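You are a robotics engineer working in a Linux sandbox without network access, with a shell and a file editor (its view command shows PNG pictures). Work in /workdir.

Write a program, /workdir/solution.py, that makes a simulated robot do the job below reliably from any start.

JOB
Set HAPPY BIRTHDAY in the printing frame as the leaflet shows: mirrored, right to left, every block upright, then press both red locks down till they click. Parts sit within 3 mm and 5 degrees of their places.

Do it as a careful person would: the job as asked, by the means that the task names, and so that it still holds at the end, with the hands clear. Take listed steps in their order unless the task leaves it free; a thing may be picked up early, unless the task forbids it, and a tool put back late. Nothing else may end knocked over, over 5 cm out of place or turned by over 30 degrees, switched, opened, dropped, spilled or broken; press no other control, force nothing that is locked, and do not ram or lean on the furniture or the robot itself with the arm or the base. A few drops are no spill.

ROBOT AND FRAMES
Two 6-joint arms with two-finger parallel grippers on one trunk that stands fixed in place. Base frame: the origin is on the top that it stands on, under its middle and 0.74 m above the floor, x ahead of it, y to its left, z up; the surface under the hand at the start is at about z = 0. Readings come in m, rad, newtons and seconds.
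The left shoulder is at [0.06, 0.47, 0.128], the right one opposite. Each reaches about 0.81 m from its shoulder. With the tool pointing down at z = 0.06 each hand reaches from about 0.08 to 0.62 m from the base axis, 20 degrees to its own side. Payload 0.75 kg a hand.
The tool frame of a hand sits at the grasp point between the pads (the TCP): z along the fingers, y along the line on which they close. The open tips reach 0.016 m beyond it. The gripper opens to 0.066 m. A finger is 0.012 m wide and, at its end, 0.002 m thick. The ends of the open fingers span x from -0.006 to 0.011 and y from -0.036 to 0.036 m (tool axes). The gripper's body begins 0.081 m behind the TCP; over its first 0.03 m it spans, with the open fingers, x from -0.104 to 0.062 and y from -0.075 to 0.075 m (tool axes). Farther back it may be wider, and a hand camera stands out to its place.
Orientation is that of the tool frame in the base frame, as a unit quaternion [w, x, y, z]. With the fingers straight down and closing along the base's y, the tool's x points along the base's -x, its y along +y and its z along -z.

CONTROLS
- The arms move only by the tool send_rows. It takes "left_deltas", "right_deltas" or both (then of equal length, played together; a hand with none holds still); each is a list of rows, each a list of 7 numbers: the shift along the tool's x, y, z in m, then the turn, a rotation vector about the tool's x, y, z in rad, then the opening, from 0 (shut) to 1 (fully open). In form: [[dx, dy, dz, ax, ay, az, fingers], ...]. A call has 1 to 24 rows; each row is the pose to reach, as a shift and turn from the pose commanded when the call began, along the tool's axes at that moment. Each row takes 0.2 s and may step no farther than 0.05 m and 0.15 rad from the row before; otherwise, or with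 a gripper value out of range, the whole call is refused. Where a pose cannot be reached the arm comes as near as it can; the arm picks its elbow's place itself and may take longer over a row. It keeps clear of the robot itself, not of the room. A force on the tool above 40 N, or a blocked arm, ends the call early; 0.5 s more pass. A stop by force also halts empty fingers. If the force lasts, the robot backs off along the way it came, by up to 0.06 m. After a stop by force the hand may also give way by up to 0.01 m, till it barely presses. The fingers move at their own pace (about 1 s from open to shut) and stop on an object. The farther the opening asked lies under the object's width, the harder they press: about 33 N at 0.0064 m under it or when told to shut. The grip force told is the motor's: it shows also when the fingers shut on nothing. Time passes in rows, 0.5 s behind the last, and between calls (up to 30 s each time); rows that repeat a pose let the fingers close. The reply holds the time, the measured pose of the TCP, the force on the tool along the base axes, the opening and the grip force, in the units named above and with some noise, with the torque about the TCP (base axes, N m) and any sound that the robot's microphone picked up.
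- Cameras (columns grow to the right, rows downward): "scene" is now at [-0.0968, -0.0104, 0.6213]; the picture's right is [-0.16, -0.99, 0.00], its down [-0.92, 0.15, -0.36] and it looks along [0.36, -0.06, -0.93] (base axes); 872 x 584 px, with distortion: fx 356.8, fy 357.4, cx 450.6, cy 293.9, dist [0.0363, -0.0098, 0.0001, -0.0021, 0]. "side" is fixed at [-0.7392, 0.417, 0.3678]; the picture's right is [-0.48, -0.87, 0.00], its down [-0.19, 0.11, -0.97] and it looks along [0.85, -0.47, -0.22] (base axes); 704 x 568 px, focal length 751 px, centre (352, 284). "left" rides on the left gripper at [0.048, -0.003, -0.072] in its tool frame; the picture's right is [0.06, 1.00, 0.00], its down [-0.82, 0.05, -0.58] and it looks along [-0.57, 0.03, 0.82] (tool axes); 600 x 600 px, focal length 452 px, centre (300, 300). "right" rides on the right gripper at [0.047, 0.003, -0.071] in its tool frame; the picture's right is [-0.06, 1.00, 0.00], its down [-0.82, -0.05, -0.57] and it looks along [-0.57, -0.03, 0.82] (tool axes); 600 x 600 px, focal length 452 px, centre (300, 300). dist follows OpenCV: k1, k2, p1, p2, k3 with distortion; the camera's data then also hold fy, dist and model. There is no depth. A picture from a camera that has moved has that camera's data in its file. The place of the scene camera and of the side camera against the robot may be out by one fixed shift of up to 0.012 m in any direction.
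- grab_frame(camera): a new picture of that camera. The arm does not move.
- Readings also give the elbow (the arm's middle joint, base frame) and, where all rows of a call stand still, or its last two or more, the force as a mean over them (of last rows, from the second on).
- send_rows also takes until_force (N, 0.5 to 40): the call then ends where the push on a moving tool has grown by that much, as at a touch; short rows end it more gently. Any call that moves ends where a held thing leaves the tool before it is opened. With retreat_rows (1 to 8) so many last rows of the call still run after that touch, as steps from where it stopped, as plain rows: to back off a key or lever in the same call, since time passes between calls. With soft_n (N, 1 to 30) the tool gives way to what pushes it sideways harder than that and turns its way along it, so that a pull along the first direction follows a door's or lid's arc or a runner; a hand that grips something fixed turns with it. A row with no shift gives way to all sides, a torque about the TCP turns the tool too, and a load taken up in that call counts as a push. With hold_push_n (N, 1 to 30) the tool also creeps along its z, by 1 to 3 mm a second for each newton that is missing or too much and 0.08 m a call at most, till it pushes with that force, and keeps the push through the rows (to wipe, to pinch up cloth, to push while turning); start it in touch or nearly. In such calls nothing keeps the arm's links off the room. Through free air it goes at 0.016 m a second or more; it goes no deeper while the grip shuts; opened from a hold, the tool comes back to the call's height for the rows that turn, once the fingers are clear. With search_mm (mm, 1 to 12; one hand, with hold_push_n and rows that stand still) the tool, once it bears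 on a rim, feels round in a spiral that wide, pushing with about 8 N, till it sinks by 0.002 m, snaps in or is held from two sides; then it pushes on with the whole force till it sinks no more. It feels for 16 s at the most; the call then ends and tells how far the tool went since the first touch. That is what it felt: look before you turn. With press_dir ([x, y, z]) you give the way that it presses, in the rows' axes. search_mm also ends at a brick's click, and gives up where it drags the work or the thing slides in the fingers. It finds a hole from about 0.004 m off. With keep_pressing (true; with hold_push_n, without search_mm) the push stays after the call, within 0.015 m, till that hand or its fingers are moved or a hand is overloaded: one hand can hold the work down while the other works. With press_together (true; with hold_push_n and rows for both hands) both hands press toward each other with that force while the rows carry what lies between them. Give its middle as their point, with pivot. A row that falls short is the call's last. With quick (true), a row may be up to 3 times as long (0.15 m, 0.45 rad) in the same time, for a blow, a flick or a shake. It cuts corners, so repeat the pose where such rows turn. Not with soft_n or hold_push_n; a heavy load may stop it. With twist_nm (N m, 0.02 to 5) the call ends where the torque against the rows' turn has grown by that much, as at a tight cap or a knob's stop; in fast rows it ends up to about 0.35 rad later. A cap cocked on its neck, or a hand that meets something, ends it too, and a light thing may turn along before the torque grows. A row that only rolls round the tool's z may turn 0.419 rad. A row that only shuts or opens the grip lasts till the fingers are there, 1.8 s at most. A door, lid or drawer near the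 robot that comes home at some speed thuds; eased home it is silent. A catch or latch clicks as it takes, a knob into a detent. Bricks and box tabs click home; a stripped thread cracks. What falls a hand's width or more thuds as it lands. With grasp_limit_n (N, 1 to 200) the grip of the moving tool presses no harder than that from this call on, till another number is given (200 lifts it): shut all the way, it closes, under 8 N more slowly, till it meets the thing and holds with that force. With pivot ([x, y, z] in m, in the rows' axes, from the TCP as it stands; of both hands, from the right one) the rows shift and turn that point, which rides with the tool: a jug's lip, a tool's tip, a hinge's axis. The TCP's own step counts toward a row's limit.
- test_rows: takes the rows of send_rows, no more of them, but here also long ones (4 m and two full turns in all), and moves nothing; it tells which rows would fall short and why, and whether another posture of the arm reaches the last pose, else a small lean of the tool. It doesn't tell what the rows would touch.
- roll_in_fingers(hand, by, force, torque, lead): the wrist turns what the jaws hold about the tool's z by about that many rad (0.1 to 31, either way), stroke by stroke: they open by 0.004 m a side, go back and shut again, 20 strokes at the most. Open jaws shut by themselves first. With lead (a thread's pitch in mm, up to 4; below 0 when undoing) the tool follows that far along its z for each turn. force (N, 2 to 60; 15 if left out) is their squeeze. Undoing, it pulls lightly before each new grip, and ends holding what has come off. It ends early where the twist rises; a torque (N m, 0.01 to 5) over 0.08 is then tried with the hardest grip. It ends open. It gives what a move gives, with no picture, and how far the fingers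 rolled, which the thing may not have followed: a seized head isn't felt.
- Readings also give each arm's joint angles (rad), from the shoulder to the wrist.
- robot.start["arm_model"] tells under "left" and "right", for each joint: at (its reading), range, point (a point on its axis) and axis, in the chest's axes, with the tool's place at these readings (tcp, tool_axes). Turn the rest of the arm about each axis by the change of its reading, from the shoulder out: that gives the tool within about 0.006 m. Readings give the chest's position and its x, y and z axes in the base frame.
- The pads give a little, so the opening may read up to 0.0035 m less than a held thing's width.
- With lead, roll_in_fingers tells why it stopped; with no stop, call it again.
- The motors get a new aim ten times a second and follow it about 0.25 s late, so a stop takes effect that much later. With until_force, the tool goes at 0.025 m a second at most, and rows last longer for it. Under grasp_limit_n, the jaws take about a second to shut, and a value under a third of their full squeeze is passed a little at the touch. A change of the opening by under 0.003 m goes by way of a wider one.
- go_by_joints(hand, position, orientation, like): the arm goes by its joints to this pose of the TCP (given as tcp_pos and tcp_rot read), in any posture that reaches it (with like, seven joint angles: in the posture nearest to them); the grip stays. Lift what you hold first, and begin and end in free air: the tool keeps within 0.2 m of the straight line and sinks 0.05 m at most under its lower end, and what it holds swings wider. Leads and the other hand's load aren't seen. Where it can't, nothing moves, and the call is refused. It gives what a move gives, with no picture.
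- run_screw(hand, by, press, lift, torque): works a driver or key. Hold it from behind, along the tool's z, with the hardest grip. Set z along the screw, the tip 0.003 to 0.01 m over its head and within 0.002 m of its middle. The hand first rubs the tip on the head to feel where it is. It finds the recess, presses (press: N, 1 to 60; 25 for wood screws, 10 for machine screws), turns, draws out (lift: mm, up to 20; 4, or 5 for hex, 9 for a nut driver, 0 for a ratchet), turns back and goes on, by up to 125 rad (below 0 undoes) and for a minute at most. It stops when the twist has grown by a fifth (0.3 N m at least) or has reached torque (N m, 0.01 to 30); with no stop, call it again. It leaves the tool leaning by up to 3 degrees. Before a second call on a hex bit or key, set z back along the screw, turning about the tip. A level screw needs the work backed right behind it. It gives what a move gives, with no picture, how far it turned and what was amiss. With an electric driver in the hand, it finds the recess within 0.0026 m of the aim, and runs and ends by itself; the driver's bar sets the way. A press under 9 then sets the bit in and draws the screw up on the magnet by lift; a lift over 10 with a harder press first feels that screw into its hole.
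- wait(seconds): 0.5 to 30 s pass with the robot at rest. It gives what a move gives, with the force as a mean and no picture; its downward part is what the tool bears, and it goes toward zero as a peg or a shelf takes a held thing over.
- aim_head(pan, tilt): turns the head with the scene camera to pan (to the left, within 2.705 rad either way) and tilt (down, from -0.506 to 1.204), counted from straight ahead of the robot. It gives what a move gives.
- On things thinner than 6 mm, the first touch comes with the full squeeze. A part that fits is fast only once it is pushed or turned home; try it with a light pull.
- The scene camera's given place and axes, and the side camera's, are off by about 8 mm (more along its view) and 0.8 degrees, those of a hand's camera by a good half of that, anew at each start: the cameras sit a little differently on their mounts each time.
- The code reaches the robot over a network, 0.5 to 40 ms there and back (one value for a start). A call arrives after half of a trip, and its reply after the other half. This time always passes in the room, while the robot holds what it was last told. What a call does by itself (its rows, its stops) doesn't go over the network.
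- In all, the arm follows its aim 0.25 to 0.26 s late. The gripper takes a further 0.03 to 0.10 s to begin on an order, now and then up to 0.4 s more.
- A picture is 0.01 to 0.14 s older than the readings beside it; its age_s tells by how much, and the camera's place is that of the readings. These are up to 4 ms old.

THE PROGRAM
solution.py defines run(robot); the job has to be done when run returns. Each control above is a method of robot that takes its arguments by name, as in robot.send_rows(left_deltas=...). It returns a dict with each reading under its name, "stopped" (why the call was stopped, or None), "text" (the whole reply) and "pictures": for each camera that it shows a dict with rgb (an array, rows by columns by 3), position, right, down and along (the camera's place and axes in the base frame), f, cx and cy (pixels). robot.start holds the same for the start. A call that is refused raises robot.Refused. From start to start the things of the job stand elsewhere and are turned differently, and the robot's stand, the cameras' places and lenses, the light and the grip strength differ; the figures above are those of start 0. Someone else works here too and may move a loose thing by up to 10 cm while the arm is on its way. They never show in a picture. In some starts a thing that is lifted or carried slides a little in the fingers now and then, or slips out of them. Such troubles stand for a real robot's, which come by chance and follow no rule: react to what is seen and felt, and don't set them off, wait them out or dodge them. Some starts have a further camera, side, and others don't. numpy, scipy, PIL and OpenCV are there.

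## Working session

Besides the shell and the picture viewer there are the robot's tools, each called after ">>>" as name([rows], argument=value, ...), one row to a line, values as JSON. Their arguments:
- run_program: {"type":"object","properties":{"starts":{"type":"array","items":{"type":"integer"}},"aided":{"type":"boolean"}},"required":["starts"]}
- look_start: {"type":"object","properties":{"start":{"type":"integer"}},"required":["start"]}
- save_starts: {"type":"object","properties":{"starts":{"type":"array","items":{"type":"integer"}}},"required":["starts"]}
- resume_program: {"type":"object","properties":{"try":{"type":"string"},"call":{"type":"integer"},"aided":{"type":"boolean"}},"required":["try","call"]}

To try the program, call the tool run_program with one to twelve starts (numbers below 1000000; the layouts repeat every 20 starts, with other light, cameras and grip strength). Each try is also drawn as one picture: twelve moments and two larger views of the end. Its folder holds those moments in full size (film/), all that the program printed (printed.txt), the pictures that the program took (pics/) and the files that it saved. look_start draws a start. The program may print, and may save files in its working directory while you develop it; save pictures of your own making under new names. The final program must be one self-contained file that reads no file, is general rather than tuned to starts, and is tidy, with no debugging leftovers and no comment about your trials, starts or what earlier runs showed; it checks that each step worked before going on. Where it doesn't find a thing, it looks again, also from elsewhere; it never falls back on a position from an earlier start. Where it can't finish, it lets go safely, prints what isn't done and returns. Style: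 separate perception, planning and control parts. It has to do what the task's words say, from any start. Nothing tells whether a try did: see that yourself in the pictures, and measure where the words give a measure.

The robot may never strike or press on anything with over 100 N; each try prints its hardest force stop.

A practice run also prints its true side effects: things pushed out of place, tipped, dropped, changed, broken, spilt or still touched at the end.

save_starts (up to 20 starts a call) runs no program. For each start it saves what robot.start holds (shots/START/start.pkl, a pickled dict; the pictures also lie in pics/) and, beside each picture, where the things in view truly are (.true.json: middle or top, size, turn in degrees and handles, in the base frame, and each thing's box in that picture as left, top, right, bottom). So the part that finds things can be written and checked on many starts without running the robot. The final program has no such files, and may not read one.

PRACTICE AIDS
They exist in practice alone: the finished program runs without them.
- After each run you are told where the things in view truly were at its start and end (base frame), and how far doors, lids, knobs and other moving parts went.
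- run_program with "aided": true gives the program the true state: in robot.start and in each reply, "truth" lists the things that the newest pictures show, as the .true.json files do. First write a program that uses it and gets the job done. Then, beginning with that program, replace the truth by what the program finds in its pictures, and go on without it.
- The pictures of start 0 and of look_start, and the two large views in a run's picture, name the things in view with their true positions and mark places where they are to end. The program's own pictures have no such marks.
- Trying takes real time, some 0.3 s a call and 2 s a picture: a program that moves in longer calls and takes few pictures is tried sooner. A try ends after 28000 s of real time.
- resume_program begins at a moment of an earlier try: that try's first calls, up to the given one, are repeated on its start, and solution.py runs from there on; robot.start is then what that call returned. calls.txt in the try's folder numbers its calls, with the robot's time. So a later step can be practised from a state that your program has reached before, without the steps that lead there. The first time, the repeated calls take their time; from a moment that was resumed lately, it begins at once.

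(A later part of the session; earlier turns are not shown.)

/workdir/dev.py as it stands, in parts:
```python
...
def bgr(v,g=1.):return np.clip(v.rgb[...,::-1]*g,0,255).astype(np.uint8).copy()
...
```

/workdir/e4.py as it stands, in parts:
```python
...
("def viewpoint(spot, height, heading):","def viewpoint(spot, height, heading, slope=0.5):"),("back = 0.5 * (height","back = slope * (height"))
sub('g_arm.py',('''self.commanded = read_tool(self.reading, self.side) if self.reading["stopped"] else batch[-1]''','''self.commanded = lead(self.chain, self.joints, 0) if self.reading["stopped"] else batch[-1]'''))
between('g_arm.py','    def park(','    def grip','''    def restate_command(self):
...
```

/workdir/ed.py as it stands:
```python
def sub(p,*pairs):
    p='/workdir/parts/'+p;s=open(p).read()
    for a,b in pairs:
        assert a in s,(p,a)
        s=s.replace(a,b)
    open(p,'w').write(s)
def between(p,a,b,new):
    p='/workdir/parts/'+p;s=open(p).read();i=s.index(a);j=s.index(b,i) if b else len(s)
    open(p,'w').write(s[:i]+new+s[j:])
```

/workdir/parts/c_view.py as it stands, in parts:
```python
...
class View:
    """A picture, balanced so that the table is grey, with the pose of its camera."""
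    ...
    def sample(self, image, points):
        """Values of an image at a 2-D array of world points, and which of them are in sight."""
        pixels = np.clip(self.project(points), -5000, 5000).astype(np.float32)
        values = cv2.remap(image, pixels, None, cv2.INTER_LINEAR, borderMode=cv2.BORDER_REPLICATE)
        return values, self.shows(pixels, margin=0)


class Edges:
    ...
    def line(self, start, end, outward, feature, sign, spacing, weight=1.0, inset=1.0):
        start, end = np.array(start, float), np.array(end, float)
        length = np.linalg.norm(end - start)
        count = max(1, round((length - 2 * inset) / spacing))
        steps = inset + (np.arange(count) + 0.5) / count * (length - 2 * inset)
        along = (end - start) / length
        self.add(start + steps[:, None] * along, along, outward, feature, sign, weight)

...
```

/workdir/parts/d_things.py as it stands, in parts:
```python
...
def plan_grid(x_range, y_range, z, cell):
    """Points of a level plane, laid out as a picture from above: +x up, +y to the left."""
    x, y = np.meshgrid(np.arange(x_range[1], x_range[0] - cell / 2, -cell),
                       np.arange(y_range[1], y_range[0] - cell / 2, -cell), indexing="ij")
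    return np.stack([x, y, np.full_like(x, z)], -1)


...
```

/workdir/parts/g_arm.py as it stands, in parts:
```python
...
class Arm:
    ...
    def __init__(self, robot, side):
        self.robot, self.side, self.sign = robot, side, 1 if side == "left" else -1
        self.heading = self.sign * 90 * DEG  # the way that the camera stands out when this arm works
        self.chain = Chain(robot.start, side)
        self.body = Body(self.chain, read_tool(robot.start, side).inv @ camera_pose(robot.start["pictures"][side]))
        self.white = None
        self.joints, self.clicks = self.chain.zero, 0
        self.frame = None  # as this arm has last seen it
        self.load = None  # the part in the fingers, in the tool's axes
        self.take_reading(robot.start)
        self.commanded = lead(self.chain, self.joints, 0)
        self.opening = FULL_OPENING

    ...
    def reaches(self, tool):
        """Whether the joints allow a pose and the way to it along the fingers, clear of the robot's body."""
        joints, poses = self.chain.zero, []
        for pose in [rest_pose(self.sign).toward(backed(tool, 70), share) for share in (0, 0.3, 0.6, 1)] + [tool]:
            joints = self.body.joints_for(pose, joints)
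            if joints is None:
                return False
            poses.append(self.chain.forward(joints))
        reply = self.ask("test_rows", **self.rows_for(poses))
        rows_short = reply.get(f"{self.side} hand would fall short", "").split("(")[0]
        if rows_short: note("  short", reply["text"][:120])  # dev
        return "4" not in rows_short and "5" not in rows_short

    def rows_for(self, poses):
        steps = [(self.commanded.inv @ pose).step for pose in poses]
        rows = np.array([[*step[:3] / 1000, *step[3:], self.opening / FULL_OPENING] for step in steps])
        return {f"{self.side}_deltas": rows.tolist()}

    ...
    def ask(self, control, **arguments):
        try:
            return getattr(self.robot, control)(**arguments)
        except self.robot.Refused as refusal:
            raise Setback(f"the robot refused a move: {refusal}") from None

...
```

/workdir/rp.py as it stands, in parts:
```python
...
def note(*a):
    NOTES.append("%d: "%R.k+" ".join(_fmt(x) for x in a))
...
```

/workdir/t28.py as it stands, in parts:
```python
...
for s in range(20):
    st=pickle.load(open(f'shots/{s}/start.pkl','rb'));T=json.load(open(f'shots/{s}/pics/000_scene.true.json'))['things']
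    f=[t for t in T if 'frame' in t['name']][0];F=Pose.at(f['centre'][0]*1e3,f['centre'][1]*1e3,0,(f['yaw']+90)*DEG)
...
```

```bash
cd /workdir; grep -h " base " runs/022*/notes.txt; head -40 runs/022_start12/notes.txt | cut -c1-200; grep -h "short" runs/022*/notes.txt | cut -c1-150 | sed 's/^[0-9]*://' | cut -c1-100 | sort | uniq -c | sort -rn | head -5; python3 - <<'E'
import pickle,glob
for run in sorted(glob.glob('/workdir/runs/0*/rec.pkl')):
    try:d=pickle.load(open(run,'rb'))
    except Exception as e: continue
    last=None;out=[]
    for i,(n,k,r) in enumerate(d['calls']):
        for t in r.get('truth',[]) or []:
            if t['name']=='printing frame':
                c=t['centre'][:2]
                if last and max(abs(c[0]-last[0]),abs(c[1]-last[1]))>.004: out.append((i+1,r.get('time'),last,c))
                last=c
    if out:print(run,out)
E
```

```text
35: base [16.6 -3.1 0.0 0.0 0.0 -0.4]
35: base [-1.3 1.6 0.0 0.0 0.0 0.5]
39: base [16.6 9.5 0.0 0.0 0.0 2.2]
35: base [8.0 4.2 0.0 0.0 0.0 1.1]
45: base [30.8 -0.6 0.0 0.0 0.0 0.4]
35: base [-8.3 6.6 0.0 0.0 0.0 1.5]
13:   frame 0.96 232 [0.1 -3.3 -4.0 2.3 -5.0 -0.4]
13: calib 1 1 [-0.0 -0.2 -0.2 5.3 -1.2 0.0] [0.0 0.0 0.0] [153.7 -15.7 0.0] 4.84 0.01
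15:   frame 0.98 191 [-3.1 -1.6 -0.9 -0.4 -0.2 -0.1]
15: calib 2 2 [-0.0 -0.4 0.1 5.5 -0.9 -2.5] [0.1 0.2 0.1] [150.5 -13.8 0.0] 2.29 0.21
17:   frame 0.11 23 [0.4 -0.8 0.0 -0.8 2.6 -0.4]
17:   frame 0.77 138 [0.7 -0.5 0.6 -0.5 -1.8 -0.1]
17: calib 1 3 [-0.0 -0.4 -0.3 7.1 0.1 -0.1] [-0.0 -0.0 -0.0] [200.6 -23.5 0.0] 5.55 0.17
19:   frame 0.96 433 [2.5 -6.0 1.7 0.1 1.6 0.3]
19: calib 2 4 [0.0 -0.5 0.3 5.7 -0.8 -2.7] [0.1 -0.0 -0.1] [205.6 -27.7 0.0] 2.69 0.86
21:   frame 0.95 238 [-0.7 -0.0 0.5 0.2 0.4 -0.2]
21: calib 3 5 [0.0 -0.5 0.2 5.4 -0.8 -2.5] [-0.4 0.2 -0.3] [206.9 -28.2 0.0] 2.70 1.00
23:   frame 0.97 194 [0.4 0.3 0.4 0.1 -0.2 -0.1]
23: calib 4 6 [0.0 -0.4 0.2 5.3 -0.9 -2.4] [0.2 0.0 -0.5] [207.3 -27.6 0.0] 2.78 0.96
25: ((L 0.92 [228.6 234.2 7.0]) (D 0.94 [177.6 302.9 6.6]))
27: ((D 0.92 [178.7 302.5 5.3]) (A 0.93 [169.6 242.4 5.2]) (E 0.91 [160.5 182.5 5.7]) (candles 0.91 [118.8 312.0 7.9]) (I 0.90 [109.7 252.0 6.5]) (T 0.92 [100.6 191.9 5.9]) (B 0.88 [58.7 320.7 6.3]))
29: ((candles 0.87 [118.8 311.5 8.0]) (I 0.90 [110.6 250.7 5.3]) (T 0.92 [101.3 191.8 7.0]) (B 0.85 [59.3 320.0 6.4]) (Y 0.93 [50.4 260.0 6.1]) (lock 1.00 [41.5 200.8 6.4]))
33:   frame 0.98 348 [-0.4 1.0 -2.4 -2.4 0.1 0.3]
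33: calib 1 1 [-0.0 0.0 -0.1 1.1 -2.1 0.0] [0.0 -0.0 0.0] [222.3 -15.6 0.0] 7.20 0.01
35:   frame 0.87 197 [2.5 -1.9 -0.3 0.1 0.1 -0.0]
35: calib 2 2 [0.0 -0.2 0.3 1.0 -2.3 2.2] [-0.1 0.2 -0.1] [223.8 -17.6 0.0] 5.03 0.12
37:   frame 1.00 213 [-0.1 0.1 0.0 0.2 0.0 -0.1]
37: calib 3 3 [-0.0 -0.2 0.2 0.9 -2.2 2.2] [-0.1 0.7 -0.2] [223.5 -17.5 0.0] 5.00 0.07
39:   frame 0.97 419 [-0.1 0.1 -0.2 -0.1 0.0 -0.1]
39: calib 4 4 [-0.0 -0.1 0.2 1.0 -2.2 2.2] [-0.1 0.7 -0.3] [223.3 -17.3 0.0] 4.95 0.14
39: base [16.6 9.5 0.0 0.0 0.0 2.2]
41: ((Y 0.95 [221.2 -244.2 7.3]))
43: ((H 0.91 [162.7 -182.1 7.5]) (H 0.93 [160.9 -242.5 7.8]) (I 0.61 [107.9 -313.7 7.9]) (R 0.89 [102.3 -180.0 6.2]) (lock 1.00 [99.6 -301.2 8.6]))
45: ((H 0.91 [163.2 -181.2 8.0]) (R 0.88 [103.4 -178.4 5.9]) (candles 0.89 [101.4 -239.2 6.9]) (P 0.91 [42.6 -176.9 6.7]) (P 0.92 [39.4 -298.8 10.3]) (A 0.91 [40.9 -237.4 6.9]) (lock 0.98 [99.3 -300.0
46: plan candles right 0.88 39.00 lean 0.00 None
48: ((H 0.92 [161.2 -241.7 7.6]) (R 0.90 [102.6 -180.0 7.4]) (candles 0.91 [100.8 -240.3 8.8]) (A 0.93 [41.2 -238.6 9.4]))
49: plan candles right 0.88 39.00 lean 0.00 None
51:   confirm candles 0.99 [-0.0 -0.1 -0.2 -0.7 0.1 -0.1]
51:   settled 0 [-0.0 -0.0 -0.2 -0.1 0.3 0.1]
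52:   settled 0 [0.0 0.2 -0.2 -0.1 0.2 0.1]
53:   width 24.40 26.60 [3.2 -0.2 27.1]
56:   held 1.00 [0.0 -0.9 0.7 -1.3 0.0 -0.2]
56:   frame 0.98 175 [-0.4 0.3 -0.1 0.0 0.1 0.0]
56:   settled 0 [0.7 -0.2 0.8 -0.1 1.7 0.3]
58:   held 0.99 [0.0 -0.1 0.1 -0.1 -0.0 0.0]
58:   frame 0.99 170 [0.0 -0.4 -0.1 0.1 -0.1 0.0]
    141    short right hand would fall short: row 4, 5 (row 4: the arm would meet the other arm; short by 0.
     14    short left hand would fall short: row 5 (row 5: the arm would meet the robot's body; short by 0.0
      6    short left hand would fall short: row 4, 5 (row 4: the arm would meet the other arm; short by 0.1
      4    short right hand would fall short: row 3, 4, 5 (row 3: the arm would meet the other arm; short by
      4    short left hand would fall short: row 3, 4, 5 (row 3: the arm would meet the other arm; short by 
/workdir/runs/012_start13/rec.pkl [(16, 30.0, [0.173, 0.004], [0.232, 0.016])]
/workdir/runs/022_start12/rec.pkl [(16, 30.4, [0.163, -0.006], [0.219, -0.019])]
```

```bash
cd /workdir && python3 - <<'E'
from ed import *
sub('g_arm.py',('''        reply = self.ask("test_rows", **self.rows_for(poses))
        rows_short = reply.get(f"{self.side} hand would fall short", "").split("(")[0]
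        if rows_short: note("  short", reply["text"][:120])  # dev
        return "4" not in rows_short and "5" not in rows_short
''','''        verdict = self.ask("test_rows", **self.rows_for(poses)).get(f"{self.side} hand would fall short", "")
        if verdict: note("  short", verdict[:120])  # dev
        rows_short, _, reason = verdict.partition("(")
        return not {"4", "5"} & set(rows_short) or "other arm" in reason  # that one makes way
'''))
E
cat > t53.py <<'E'
exec(open('dev.py').read())
ims=[]
for s in range(20):
    st=pickle.load(open(f'shots/{s}/start.pkl','rb'));v=View(st['pictures']['scene'])
    g=plan_grid((100,480),(-220,220),0,2.);im=v.sample(bgr(v),g)[0]
    for x in (300,350,400):cv2.line(im,(0,(480-x)//2),(12,(480-x)//2),(0,0,255),1);cv2.line(im,(208,(480-x)//2),(220,(480-x)//2),(0,0,255),1)
    cv2.putText(im,str(s),(15,180),0,.5,(0,255,0));ims.append(im)
cv2.imwrite('v/a.png',np.vstack([np.hstack(ims[k:k+5]) for k in range(0,20,5)]))
E
python3 t53.py
```

```text
(no output)
```

View /workdir/v/a.png

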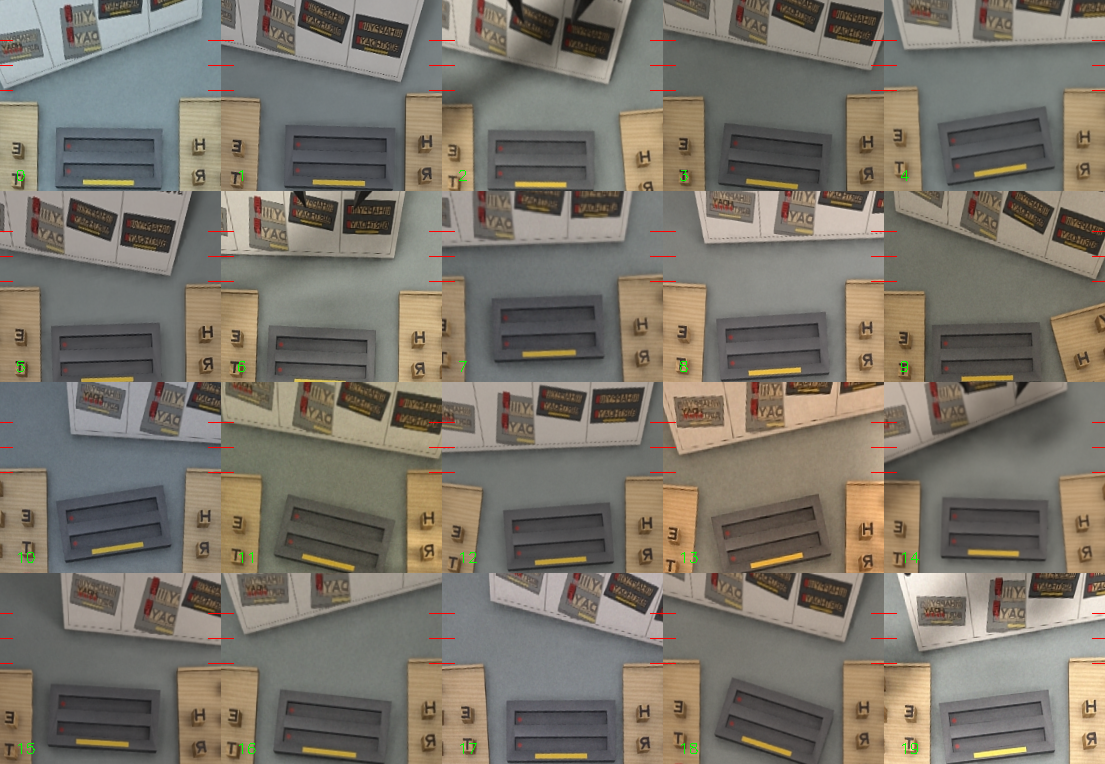

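View /workdir/runs/022_start12/film.png

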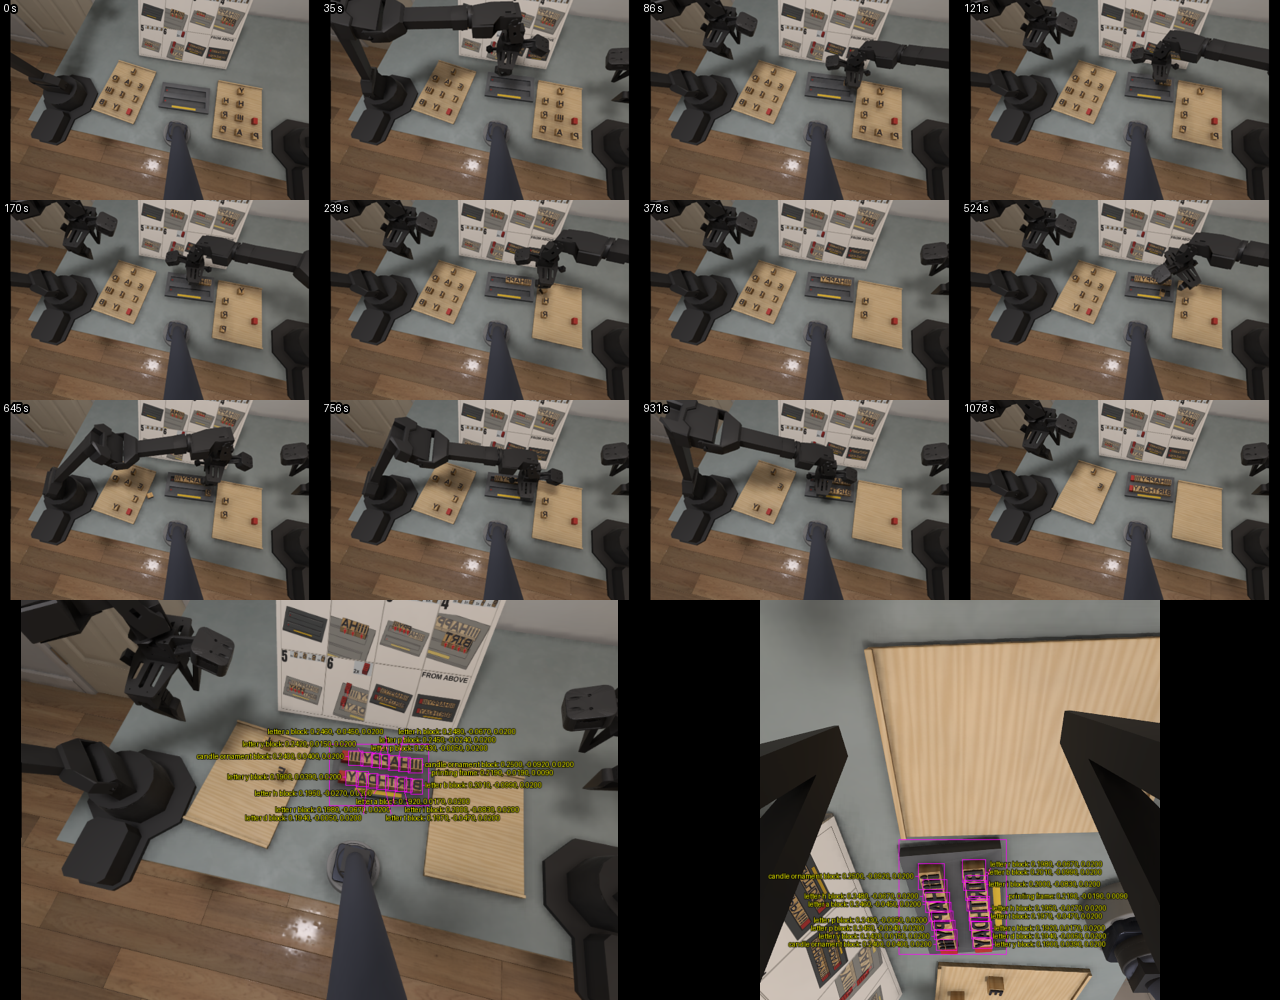

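```bash
cd /workdir && ls && wc -l parts/*.py && cat build.py
```

```text
blockviews.pkl
build.py
cal.pkl
dev.py
devshim.py
dropdata.py
e1.py
e2.py
e3.py
e4.py
ed.py
explore_lib.py
fitlib.py
fl.py
frameviews.pkl
frameviews2.pkl
frameviews3.pkl
glyphviews.pkl
held_012_start1.pkl
held_012_start4.pkl
held_012_start7.pkl
kin.py
lockviews.pkl
m.pkl
mont.py
parts
parts_v1
parts_v2
parts_v3
pics
plot.py
rp.py
runs
shots
solution.py
st.py
start0
t1.py
t10.py
t11.py
t12.py
t13.py
t14.py
t15.py
t16.py
t17.py
t18.py
t19.py
t2.py
t20.py
t21.py
t22.py
t23.py
t24.py
t25.py
t26.py
t27.py
t28.py
t29.py
t3.py
t30.py
t31.py
t32.py
t33.py
t34.py
t35.py
t36.py
t37.py
t38.py
t39.py
t4.py
t40.py
t41.py
t42.py
t43.py
t44.py
t45.py
t46.py
t47.py
t48.py
t49.py
t5.py
t50.py
t51.py
t52.py
t53.py
t6.py
t7.py
t8.py
t9.py
tc_019_start2.pkl
tc_019_start3.pkl
tc_019_start4.pkl
tc_019_start6.pkl
tr.py
v
x1.py
x2.py
x3.py
x4.py
x5.py
x6.py
x7.py
  115 parts/a_base.py
  174 parts/b_models.py
  186 parts/c_view.py
  338 parts/d_things.py
  104 parts/d_tumbled.py
   96 parts/e_body.py
  264 parts/f_plan.py
  196 parts/g_arm.py
  475 parts/h_job.py
 1948 total
import glob,sys
src=''.join(open(f).read()+('\n' if 0 else '') for f in sorted(glob.glob('/workdir/parts/[a-y]_*.py')))
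src=src.replace('\n\n# =====','\n\n\n# =====').replace('\n\n\n\n# =====','\n\n\n# =====').replace('import Rotation\n\n\n','import Rotation\n\n')
if 'final' in sys.argv: src=''.join(l for l in src.splitlines(True) if not l.rstrip().endswith('# dev'))
else: src+=open('/workdir/devshim.py').read()
for a in sys.argv[1:]:
    if a.endswith('.py'): src+='\n'+open(a).read()
open('/workdir/solution.py','w').write(src);compile(src,'s','exec');print(len(src.splitlines()),'lines')
```

```bash
cd /workdir && cat parts/a_base.py parts/b_models.py parts/c_view.py
```

```text
"""Set HAPPY BIRTHDAY in a printing frame, mirrored and right to left, and lock both rows.

Lengths are in millimetres and angles in radians unless a name says otherwise. The file runs from
geometry and models over perception and planning to control and the job itself.
"""
import copy
import itertools
from contextlib import contextmanager
from dataclasses import dataclass, field, replace
from functools import lru_cache

import cv2
import numpy as np
from numpy.lib.stride_tricks import sliding_window_view
from scipy.ndimage import gaussian_filter1d, map_coordinates
from scipy.optimize import least_squares
from scipy.spatial.transform import Rotation

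# ======================================================================================================
# Geometry
# ======================================================================================================

DEG = np.pi / 180
UP = np.array([0.0, 0.0, 1.0])


def vec(*values):
    return np.array(values, float)


def unit(v):
    return v / np.linalg.norm(v, axis=-1, keepdims=True)


def turn(rotvec):
    return Rotation.from_rotvec(rotvec).as_matrix()


def rotvec_of(matrix):
    return Rotation.from_matrix(matrix).as_rotvec()


def wrap(angle, period=2 * np.pi):
    return (angle + period / 2) % period - period / 2


@dataclass(frozen=True)
class Pose:
    """A rigid placement: x_outer = R x_inner + p."""
    R: np.ndarray
    p: np.ndarray

    @staticmethod
    def at(x=0.0, y=0.0, z=0.0, yaw=0.0):
        return Pose(turn(yaw * UP), vec(x, y, z))

    @staticmethod
    def from_step(step):
        """From six numbers: a shift, then a rotation vector."""
        return Pose(turn(step[3:]), np.array(step[:3], float))

    def __matmul__(self, other):
        return Pose(self.R @ other.R, self.R @ other.p + self.p)

    def __call__(self, points):
        return np.asarray(points, float) @ self.R.T + self.p

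    @property
    def inv(self):
        return Pose(self.R.T, -self.R.T @ self.p)

    @property
    def step(self):
        return np.r_[self.p, rotvec_of(self.R)]

    @property
    def yaw(self):
        return np.arctan2(self.R[1, 0] - self.R[0, 1], self.R[0, 0] + self.R[1, 1])

    @property
    def tilt(self):
        return np.arccos(np.clip(self.R[2, 2], -1, 1))

    def shifted(self, shift):
        return Pose(self.R, self.p + shift)

    def levelled(self):
        return Pose.at(*self.p, self.yaw)

    def error_to(self, other):
        """Shift and rotation vector, in the outer axes, that lead to the other pose."""
        return np.r_[other.p - self.p, rotvec_of(other.R @ self.R.T)]

    def toward(self, other, share):
        error = self.error_to(other) * share
        return Pose(turn(error[3:]) @ self.R, self.p + error[:3])


def box_corners(low, high):
    return np.array(list(itertools.product(*zip(low, high))), float)


def box_distances(points, corners):
    """How near each of some points comes to a box that lies along their axes; negative inside it."""
    beyond = np.maximum(corners.min(0) - points, points - corners.max(0))
    return np.linalg.norm(np.maximum(beyond, 0), axis=-1) + np.minimum(beyond.max(-1), 0)


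def squared_up(R):
    """The nearest orientation that has one of its axes upright, and the angle to that."""
    k = np.argmax(abs(R[2]))
    axis = np.cross(R[:, k] * np.sign(R[2, k]), UP)
    angle = np.arcsin(min(np.linalg.norm(axis), 1.0))
    return turn(axis / np.sinc(angle / np.pi)) @ R, angle


# ======================================================================================================
# What the things are like
#
# The frame and every part have their origin under their middle. x points to the top of the letters,
# y to the left (toward the locks), z up.
# ======================================================================================================

CANDLES, LOCK = "candles", "lock"
ROWS = ((CANDLES, "H", "A", "P", "P", "Y", CANDLES), tuple("BIRTHDAY"))  # far row first, each from the right
SYMMETRIC = ("H", "I", LOCK)  # these look the same after half a turn

FRAME_HALF = (58.0, 105.0)
FRAME_TOP = 16.6
FRAME_FLOOR, CHANNEL_RIM = 8.0, 16.1
ROW_X = (25.0, -25.0)
CHANNEL_HALF = (12.9, 88.9)
BAR_X, BAR_HALF_LENGTH, BAR_TOP = (-54.2, -45.0), 50.2, 17.05
DOT_Y, DOT_RADIUS = 80.85, 3.9
FRAME_BOX = box_corners((-FRAME_HALF[0], -FRAME_HALF[1], 0), (*FRAME_HALF, FRAME_TOP))
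BAR_BOX = box_corners((BAR_X[0], -BAR_HALF_LENGTH, FRAME_TOP), (BAR_X[1], BAR_HALF_LENGTH, BAR_TOP))
TRAY_TOP = 8.0

DEPTH = 25.0  # of every block, across the channel
WIDTHS = {CANDLES: 28.0, "A": 23.0, "B": 20.0, "D": 22.0, "E": 19.0, "H": 21.0, "I": 12.0, "L": 18.0,
          "P": 19.0, "R": 20.0, "T": 20.0, "Y": 22.0, LOCK: 15.6}
BODY_HEIGHT, GLYPH_TOP = 20.0, 23.0
LOCK_DEPTH, LOCK_HEIGHT, LOCK_ROUNDING = 24.7, 20.2, 1.7
LOCK_TRAVEL = 3.0  # a lock stands this much higher until it is pressed
GLYPH_HALF_HEIGHT, STROKE = 10.75, 3.45
GLYPH_SCALE = 20  # raster cells to the millimetre


def arc(u, v, radius, start_deg, end_deg):
    angles = np.linspace(start_deg, end_deg, 16) * DEG
    return [(u + radius * np.cos(a), v + radius * np.sin(a)) for a in angles]


def bowl(stem, u, top, bottom):
    return [(stem, top)] + arc(u, (top + bottom) / 2, (top - bottom) / 2, 90, 270) + [(stem, bottom)]


def upright(u):
    return [(u, -12), (u, 12)]


def crossbar(left, right, v):
    return [(left, v), (right, v)]


# Middle lines of the mirrored glyphs as they are seen from above: u to the right, v up.
STROKES = {
    "A": [[(-8.75, -12.5), (0.3, 12.5)], [(8.75, -12.5), (-0.3, 12.5)], crossbar(-5, 5, -5.0)],
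    "B": [upright(6.65), bowl(6.65, -1.65, 9, 0.45), bowl(6.65, -2.0, 0.45, -9)],
    "D": [upright(7.5), [(7.5, 9)] + arc(-0.8, 2.3, 6.7, 90, 180) + arc(-0.8, -2.3, 6.7, 180, 270) + [(7.5, -9)]],
    "E": [upright(5.9), crossbar(-7.6, 5, 9), crossbar(-5.2, 5, 0), crossbar(-7.6, 5, -9)],
    "H": [upright(-7.2), upright(7.2), crossbar(-6, 6, 0)],
    "I": [upright(0), crossbar(-4.6, 4.6, 9), crossbar(-4.6, 4.6, -9)],
    "L": [upright(5.4), crossbar(-7.15, 5, -9)],
    "P": [upright(6.0), bowl(6.0, -1.1, 9, -1.2)],
    "R": [upright(6.4), bowl(6.4, -2.1, 9, -0.55), [(-0.55, -1.2), (-8.15, -12.5)]],
    "T": [upright(0), crossbar(-8.15, 8.15, 9)],
    "Y": [[(0, -12), (0, -2.1), (-8.3, 12.5)], [(0, -2.1), (8.3, 12.5)]],
    CANDLES: [[(u, -12), (u, 1.7)] for u in (-8.65, -8.4, -0.13, 0.13, 8.4, 8.65)],
}
FLAMES = [[(u, 11.0)] + arc(u, 5.35, 2.25, 155, 385) for u in (-8.5, 0, 8.5)]


@lru_cache
def glyph_raster(kind):
    """The glyph as a picture of 32 mm square, seen from above with the top of the letter up."""
    middle = 16 * GLYPH_SCALE
    shapes = list(FLAMES) if kind == CANDLES else []
    for line in map(np.array, STROKES[kind]):
        for a, b in zip(line[:-1], line[1:]):
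            side = unit(vec(a[1] - b[1], b[0] - a[0])) * STROKE / 2
            shapes.append([a + side, b + side, b - side, a - side])
        shapes += [arc(u, v, STROKE / 2, 0, 360) for u, v in line[1:-1]]
    raster = np.zeros((2 * middle + 1, 2 * middle + 1), np.uint8)
    for shape in shapes:
        cv2.fillPoly(raster, [np.round(middle + np.array(shape) * (1, -1) * GLYPH_SCALE).astype(np.int32)], 1)
    raster[abs(np.arange(len(raster)) - middle) > GLYPH_HALF_HEIGHT * GLYPH_SCALE] = 0
    return raster


def on_glyph(kind, points):
    cells = np.clip(np.round((16 - points[..., :2]) * GLYPH_SCALE).astype(int), 0, 32 * GLYPH_SCALE)
    return glyph_raster(kind)[cells[..., 0], cells[..., 1]] > 0


@lru_cache
def glyph_outline(kind):
    """Points on the glyph's outline, away from its corners, and their outward normals."""
    points, normals = [], []
    for contour in cv2.findContours(glyph_raster(kind), cv2.RETR_LIST, cv2.CHAIN_APPROX_NONE)[0]:
        line = np.c_[16 - contour[:, 0, ::-1] / GLYPH_SCALE, np.zeros(len(contour))]
        if len(line) < 3 * GLYPH_SCALE:
            continue
        ahead, behind = unit(np.roll(line, -14, 0) - line), unit(line - np.roll(line, 14, 0))
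        chosen = np.flatnonzero((ahead * behind).sum(1) > 0.9)[::GLYPH_SCALE]
        normal = np.cross(unit(ahead + behind)[chosen], UP)
        normal[on_glyph(kind, line[chosen] + 0.3 * normal)] *= -1
        points.append(line[chosen])
        normals.append(normal)
    return np.vstack(points), np.vstack(normals)


def half_size(kind):
    return (LOCK_DEPTH if kind == LOCK else DEPTH) / 2, WIDTHS[kind] / 2


def body_height(kind):
    return LOCK_HEIGHT if kind == LOCK else BODY_HEIGHT


def full_height(kind):
    return LOCK_HEIGHT if kind == LOCK else GLYPH_TOP


def part_corners(kind):
    x, y = half_size(kind)
    return box_corners((-x, -y, 0), (x, y, full_height(kind)))


@dataclass(eq=False)
class Part:
    kind: str
    pose: Pose
    tumbled: bool = False  # it can't be read from one picture, as a part that stands on the table can

    @property
    def corners(self):
        return self.pose(part_corners(self.kind))

    @property
    def middle(self):
        return self.pose(full_height(self.kind) / 2 * UP)

    @property
    def bottom(self):
        return self.corners[:, 2].min()

    def within(self, outer):
        """The same part in outer axes, given the pose of the axes that it is in now."""
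        return Part(self.kind, outer @ self.pose)

    def moved_to(self, middle):
        return Part(self.kind, self.pose.shifted(middle - self.middle))

    def turned_to(self, R):
        """The part in another orientation, with the same middle."""
        return Part(self.kind, Pose(R, self.pose.p)).moved_to(self.middle)

    def body_turned(self, R):
        """The part after a turn, in its own axes, about the middle of its body."""
        middle = body_height(self.kind) / 2 * UP
        return Part(self.kind, self.pose @ Pose(R, middle - R @ middle))


def clearance(points, parts):
    """How near a point, or each of several, comes to the nearest of some parts; negative inside one."""
    distances = [box_distances(part.pose.inv(points), part_corners(part.kind)) for part in parts]
    return np.min([np.full(np.shape(points)[:-1], np.inf), *distances], 0)


# The outline of a finger as its hand's camera sees it, in the tool's axes with y counted from the pad:
# down the outer edge, across the end and up the inner edge.
FINGER = vec((13.9, 13.7, -10.7), (8.55, 1.73, 16.4), (8.55, 0, 16.4), (-1.3, -0.1, 16.3), (-14.7, 3.6, -20.7))
PAD_END = vec(3.3, 0, 16.4)  # midway between the ends of the pads
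FULL_OPENING = 66.0


def finger_outline(opening, side):
    return (FINGER + (0, opening / 2, 0)) * (1, side, 1)

# ======================================================================================================
# Perception: pictures and the fitting of edge models
# ======================================================================================================

# The measures of a pixel. BARE is low on the ink of a glyph, and PAINT is high on a lock.
LIGHT, WOOD, YELLOW, RED, BARE, PAINT = range(6)
LEAST_CONTRAST = vec(0.015, 0.012, 0.015, 0.025, 0.012, 0.012)


def blur(image, sigma):
    return cv2.GaussianBlur(image, (0, 0), sigma)


def camera_pose(picture):
    axes = np.array([picture["right"], picture["down"], picture["along"]]).T
    return Pose(Rotation.from_matrix(axes).as_matrix(), 1000 * np.array(picture["position"]))


def measures_of(rgb):
    """Log brightness, three colour measures that shadows leave unchanged, and two for exact edges."""
    r, g, b = cv2.split(rgb)
    total = r + g + b + 15
    near, wide = blur(total, 2), blur(total, 10)
    return [np.log(total), (r - b) / near, (g - b) / near, (r - g) / near, (2 * r - 1.7 * b) / wide,
            (r - 1.3 * g) / wide]


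class View:
    """A picture, balanced so that the table is grey, with the pose of its camera."""

    def __init__(self, picture, pose=None, white=(1.0, 1.0, 1.0)):
        self.rgb = picture["rgb"].astype(np.float32) / np.float32(white)
        self.features = measures_of(self.rgb)
        self.warmth = blur(self.rgb[..., 0] - self.rgb[..., 2], 0.6)
        self.pose = camera_pose(picture) if pose is None else pose
        self.focal = vec(picture["f"], picture.get("fy", picture["f"]))
        self.centre = vec(picture["cx"], picture["cy"]) - 0.5
        self.distortion = picture.get("dist")
        self.hidden = np.zeros(self.rgb.shape[:2], np.uint8)

    def project(self, points):
        local = self.pose.inv(points)
        flat = local[..., :2] / np.maximum(local[..., 2:], 1.0)
        if self.distortion is not None:
            k1, k2, p1, p2, k3 = self.distortion
            x, y = flat[..., 0], flat[..., 1]
            r2 = np.minimum(x * x + y * y, 3.0)
            gain = 1 + k1 * r2 + k2 * r2 ** 2 + k3 * r2 ** 3
            flat = np.stack([x * gain + 2 * p1 * x * y + p2 * (r2 + 2 * x * x),
                             y * gain + 2 * p2 * x * y + p1 * (r2 + 2 * y * y)], -1)
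        return flat * self.focal + self.centre

    def shows(self, pixels, margin=4):
        size = vec(*self.hidden.shape[::-1])
        inside = ((pixels >= margin) & (pixels < size - margin - 1)).all(-1)
        cols, rows = np.moveaxis(np.clip(pixels, 0, size - 1).astype(int), -1, 0)
        return inside & (self.hidden[rows, cols] == 0)

    def covered_by(self, solids, grow=0):
        """The pixels that some convex solids cover."""
        covered = np.zeros_like(self.hidden)
        for corners in solids:
            hull = cv2.convexHull(np.clip(self.project(corners), -5000, 5000).astype(np.int32))
            cv2.fillConvexPoly(covered, hull, 1)
            cv2.polylines(covered, [hull], True, 1, 2 * grow + 1)
        return covered

    def behind(self, solids, grow=4, only=False):
        """The same view, in which some convex solids hide what they cover: they too, or they only."""
        view = copy.copy(self)
        view.hidden = self.covered_by(solids, grow) | (0 if only else self.hidden)
        return view

    def sample(self, image, points):
        """Values of an image at a 2-D array of world points, and which of them are in sight."""
        pixels = np.clip(self.project(points), -5000, 5000).astype(np.float32)
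        values = cv2.remap(image, pixels, None, cv2.INTER_LINEAR, borderMode=cv2.BORDER_REPLICATE)
        return values, self.shows(pixels, margin=0)


class Edges:
    """Points on the edges of a model, each with the colour measure that changes across it.

    A sign of +1 says that the measure rises toward the outer side, -1 that it falls, 0 either.
    """

    def __init__(self):
        self.rows = []

    def add(self, points, along, outward, feature, sign, weight=1.0):
        points = np.atleast_2d(points)
        columns = [points, along, outward, [feature, sign, weight]]
        self.rows.append(np.hstack([np.broadcast_to(c, points.shape) for c in columns]))

    def line(self, start, end, outward, feature, sign, spacing, weight=1.0, inset=1.0):
        start, end = np.array(start, float), np.array(end, float)
        length = np.linalg.norm(end - start)
        count = max(1, round((length - 2 * inset) / spacing))
        steps = inset + (np.arange(count) + 0.5) / count * (length - 2 * inset)
        along = (end - start) / length
        self.add(start + steps[:, None] * along, along, outward, feature, sign, weight)

    @property
    def table(self):
        return np.vstack(self.rows) if self.rows else np.zeros((0, 12))


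@dataclass
class Fit:
    pose: Pose
    seen: int                # edge points in sight
    matched: int             # of those, the ones that lie on an edge of the picture
    information: np.ndarray  # about a step of the pose in its own axes

    @property
    def support(self):
        return self.matched / max(self.seen, 25)


def edge_profiles(view, table, pose, reach):
    """For the edge points in sight: their rows, pixels, normals and the contrast along those normals."""
    pixels = view.project(pose(table[:, 0:3]))
    visible = view.shows(pixels)
    table, pixels = table[visible], pixels[visible]
    along = unit(view.project(pose(table[:, 0:3] + 0.1 * table[:, 3:6])) - pixels)
    normals = np.stack([along[:, 1], -along[:, 0]], 1)
    outward = view.project(pose(table[:, 0:3] + 0.1 * table[:, 6:9])) - pixels
    normals *= np.where((outward * normals).sum(1) < 0, -1, 1)[:, None]
    offsets = np.arange(-reach - 3, reach + 3.1, 0.5)
    grid = (pixels[:, None, None] + offsets[:, None, None] * normals[:, None, None]
            + np.arange(-2, 3)[:, None] * along[:, None, None])
    values = np.zeros(grid.shape[:2])
    for feature in np.unique(table[:, 9]).astype(int):
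        own = table[:, 9] == feature
        values[own] = map_coordinates(view.features[feature], [grid[own, ..., 1], grid[own, ..., 0]],
                                      order=1, mode="nearest").mean(2) / LEAST_CONTRAST[feature]
    slope = 2 * gaussian_filter1d(values, 1.6, axis=1, order=1)[:, 5:-5]
    contrast = np.where(table[:, 10:11] == 0, abs(slope), slope * table[:, 10:11])
    return table, pixels, normals, offsets[5:-5], contrast


class EdgeMatch:
    """The edge points of a model, each paired with the best edge of a picture within some reach."""

    def __init__(self, view, table, pose, reach):
        table, pixels, normals, offsets, contrast = edge_profiles(view, table, pose, reach)
        before, here, after = contrast[:, :-2], contrast[:, 1:-1], contrast[:, 2:]
        peaks = np.where((here >= before) & (here > after) & (here > 1), here, 0)
        best = np.argmax(peaks * np.exp(-0.5 * (offsets[1:-1] / reach) ** 2), 1)
        a, b, c, peak = (x[np.arange(len(table)), best] for x in (before, here, after, peaks))
        found = offsets[1:-1][best] + 0.25 * (a - c) / np.minimum(a - 2 * b + c, -1e-9)
        self.view, self.seen, paired = view, len(table), peak > 0
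        self.points, self.normals, self.weights = table[paired, :3], normals[paired], table[paired, 11]
        self.targets = ((pixels * normals).sum(1) + found)[paired]

    def misses(self, pose):
        return (self.view.project(pose(self.points)) * self.normals).sum(1) - self.targets

    def hits(self, pose):
        distances = np.linalg.norm(pose(self.points) - self.view.pose.p, axis=1)
        return (abs(self.misses(pose)) < np.clip(0.45 * self.view.focal[0] / distances, 1.2, 2.0)).sum()


def fit_edges(views, model, guess, spread, reaches):
    """Move a model until its edges lie on those of some pictures.

    model(eye, reach) gives the edges that a camera at eye (in the model's axes) can rely on. spread
    says how far the pose may lie from the guess: a shift and a turn in the model's own axes.
    """
    def misses(trial):
        return np.concatenate([match.misses(trial) for match in matches])

    pose, prior = guess, np.diag(np.asarray(spread, float) ** -2)
    nudges = [Pose.from_step(step) for step in 1e-4 * np.eye(6)]
    for reach in reaches:
        matches = [EdgeMatch(view, model(pose.inv(view.pose.p), reach).table, pose, reach) for view in views]
        weights = np.concatenate([match.weights for match in matches])
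        for scale in np.maximum(reach * vec(0.8, 0.4, 0.25, 0.15, 0.12), 0.5):
            miss = misses(pose)
            jacobian = np.stack([(misses(pose @ nudge) - miss) * 1e4 for nudge in nudges], 1)
            weighted = jacobian.T * weights / (1 + (miss / scale) ** 2) ** 2 / max(1.0, scale) ** 2
            information = weighted @ jacobian
            pull = weighted @ miss + prior @ (guess.inv @ pose).step
            pose = pose @ Pose.from_step(-np.linalg.solve(information + prior, pull))
    return Fit(pose, sum(match.seen for match in matches), sum(match.hits(pose) for match in matches), information)
```

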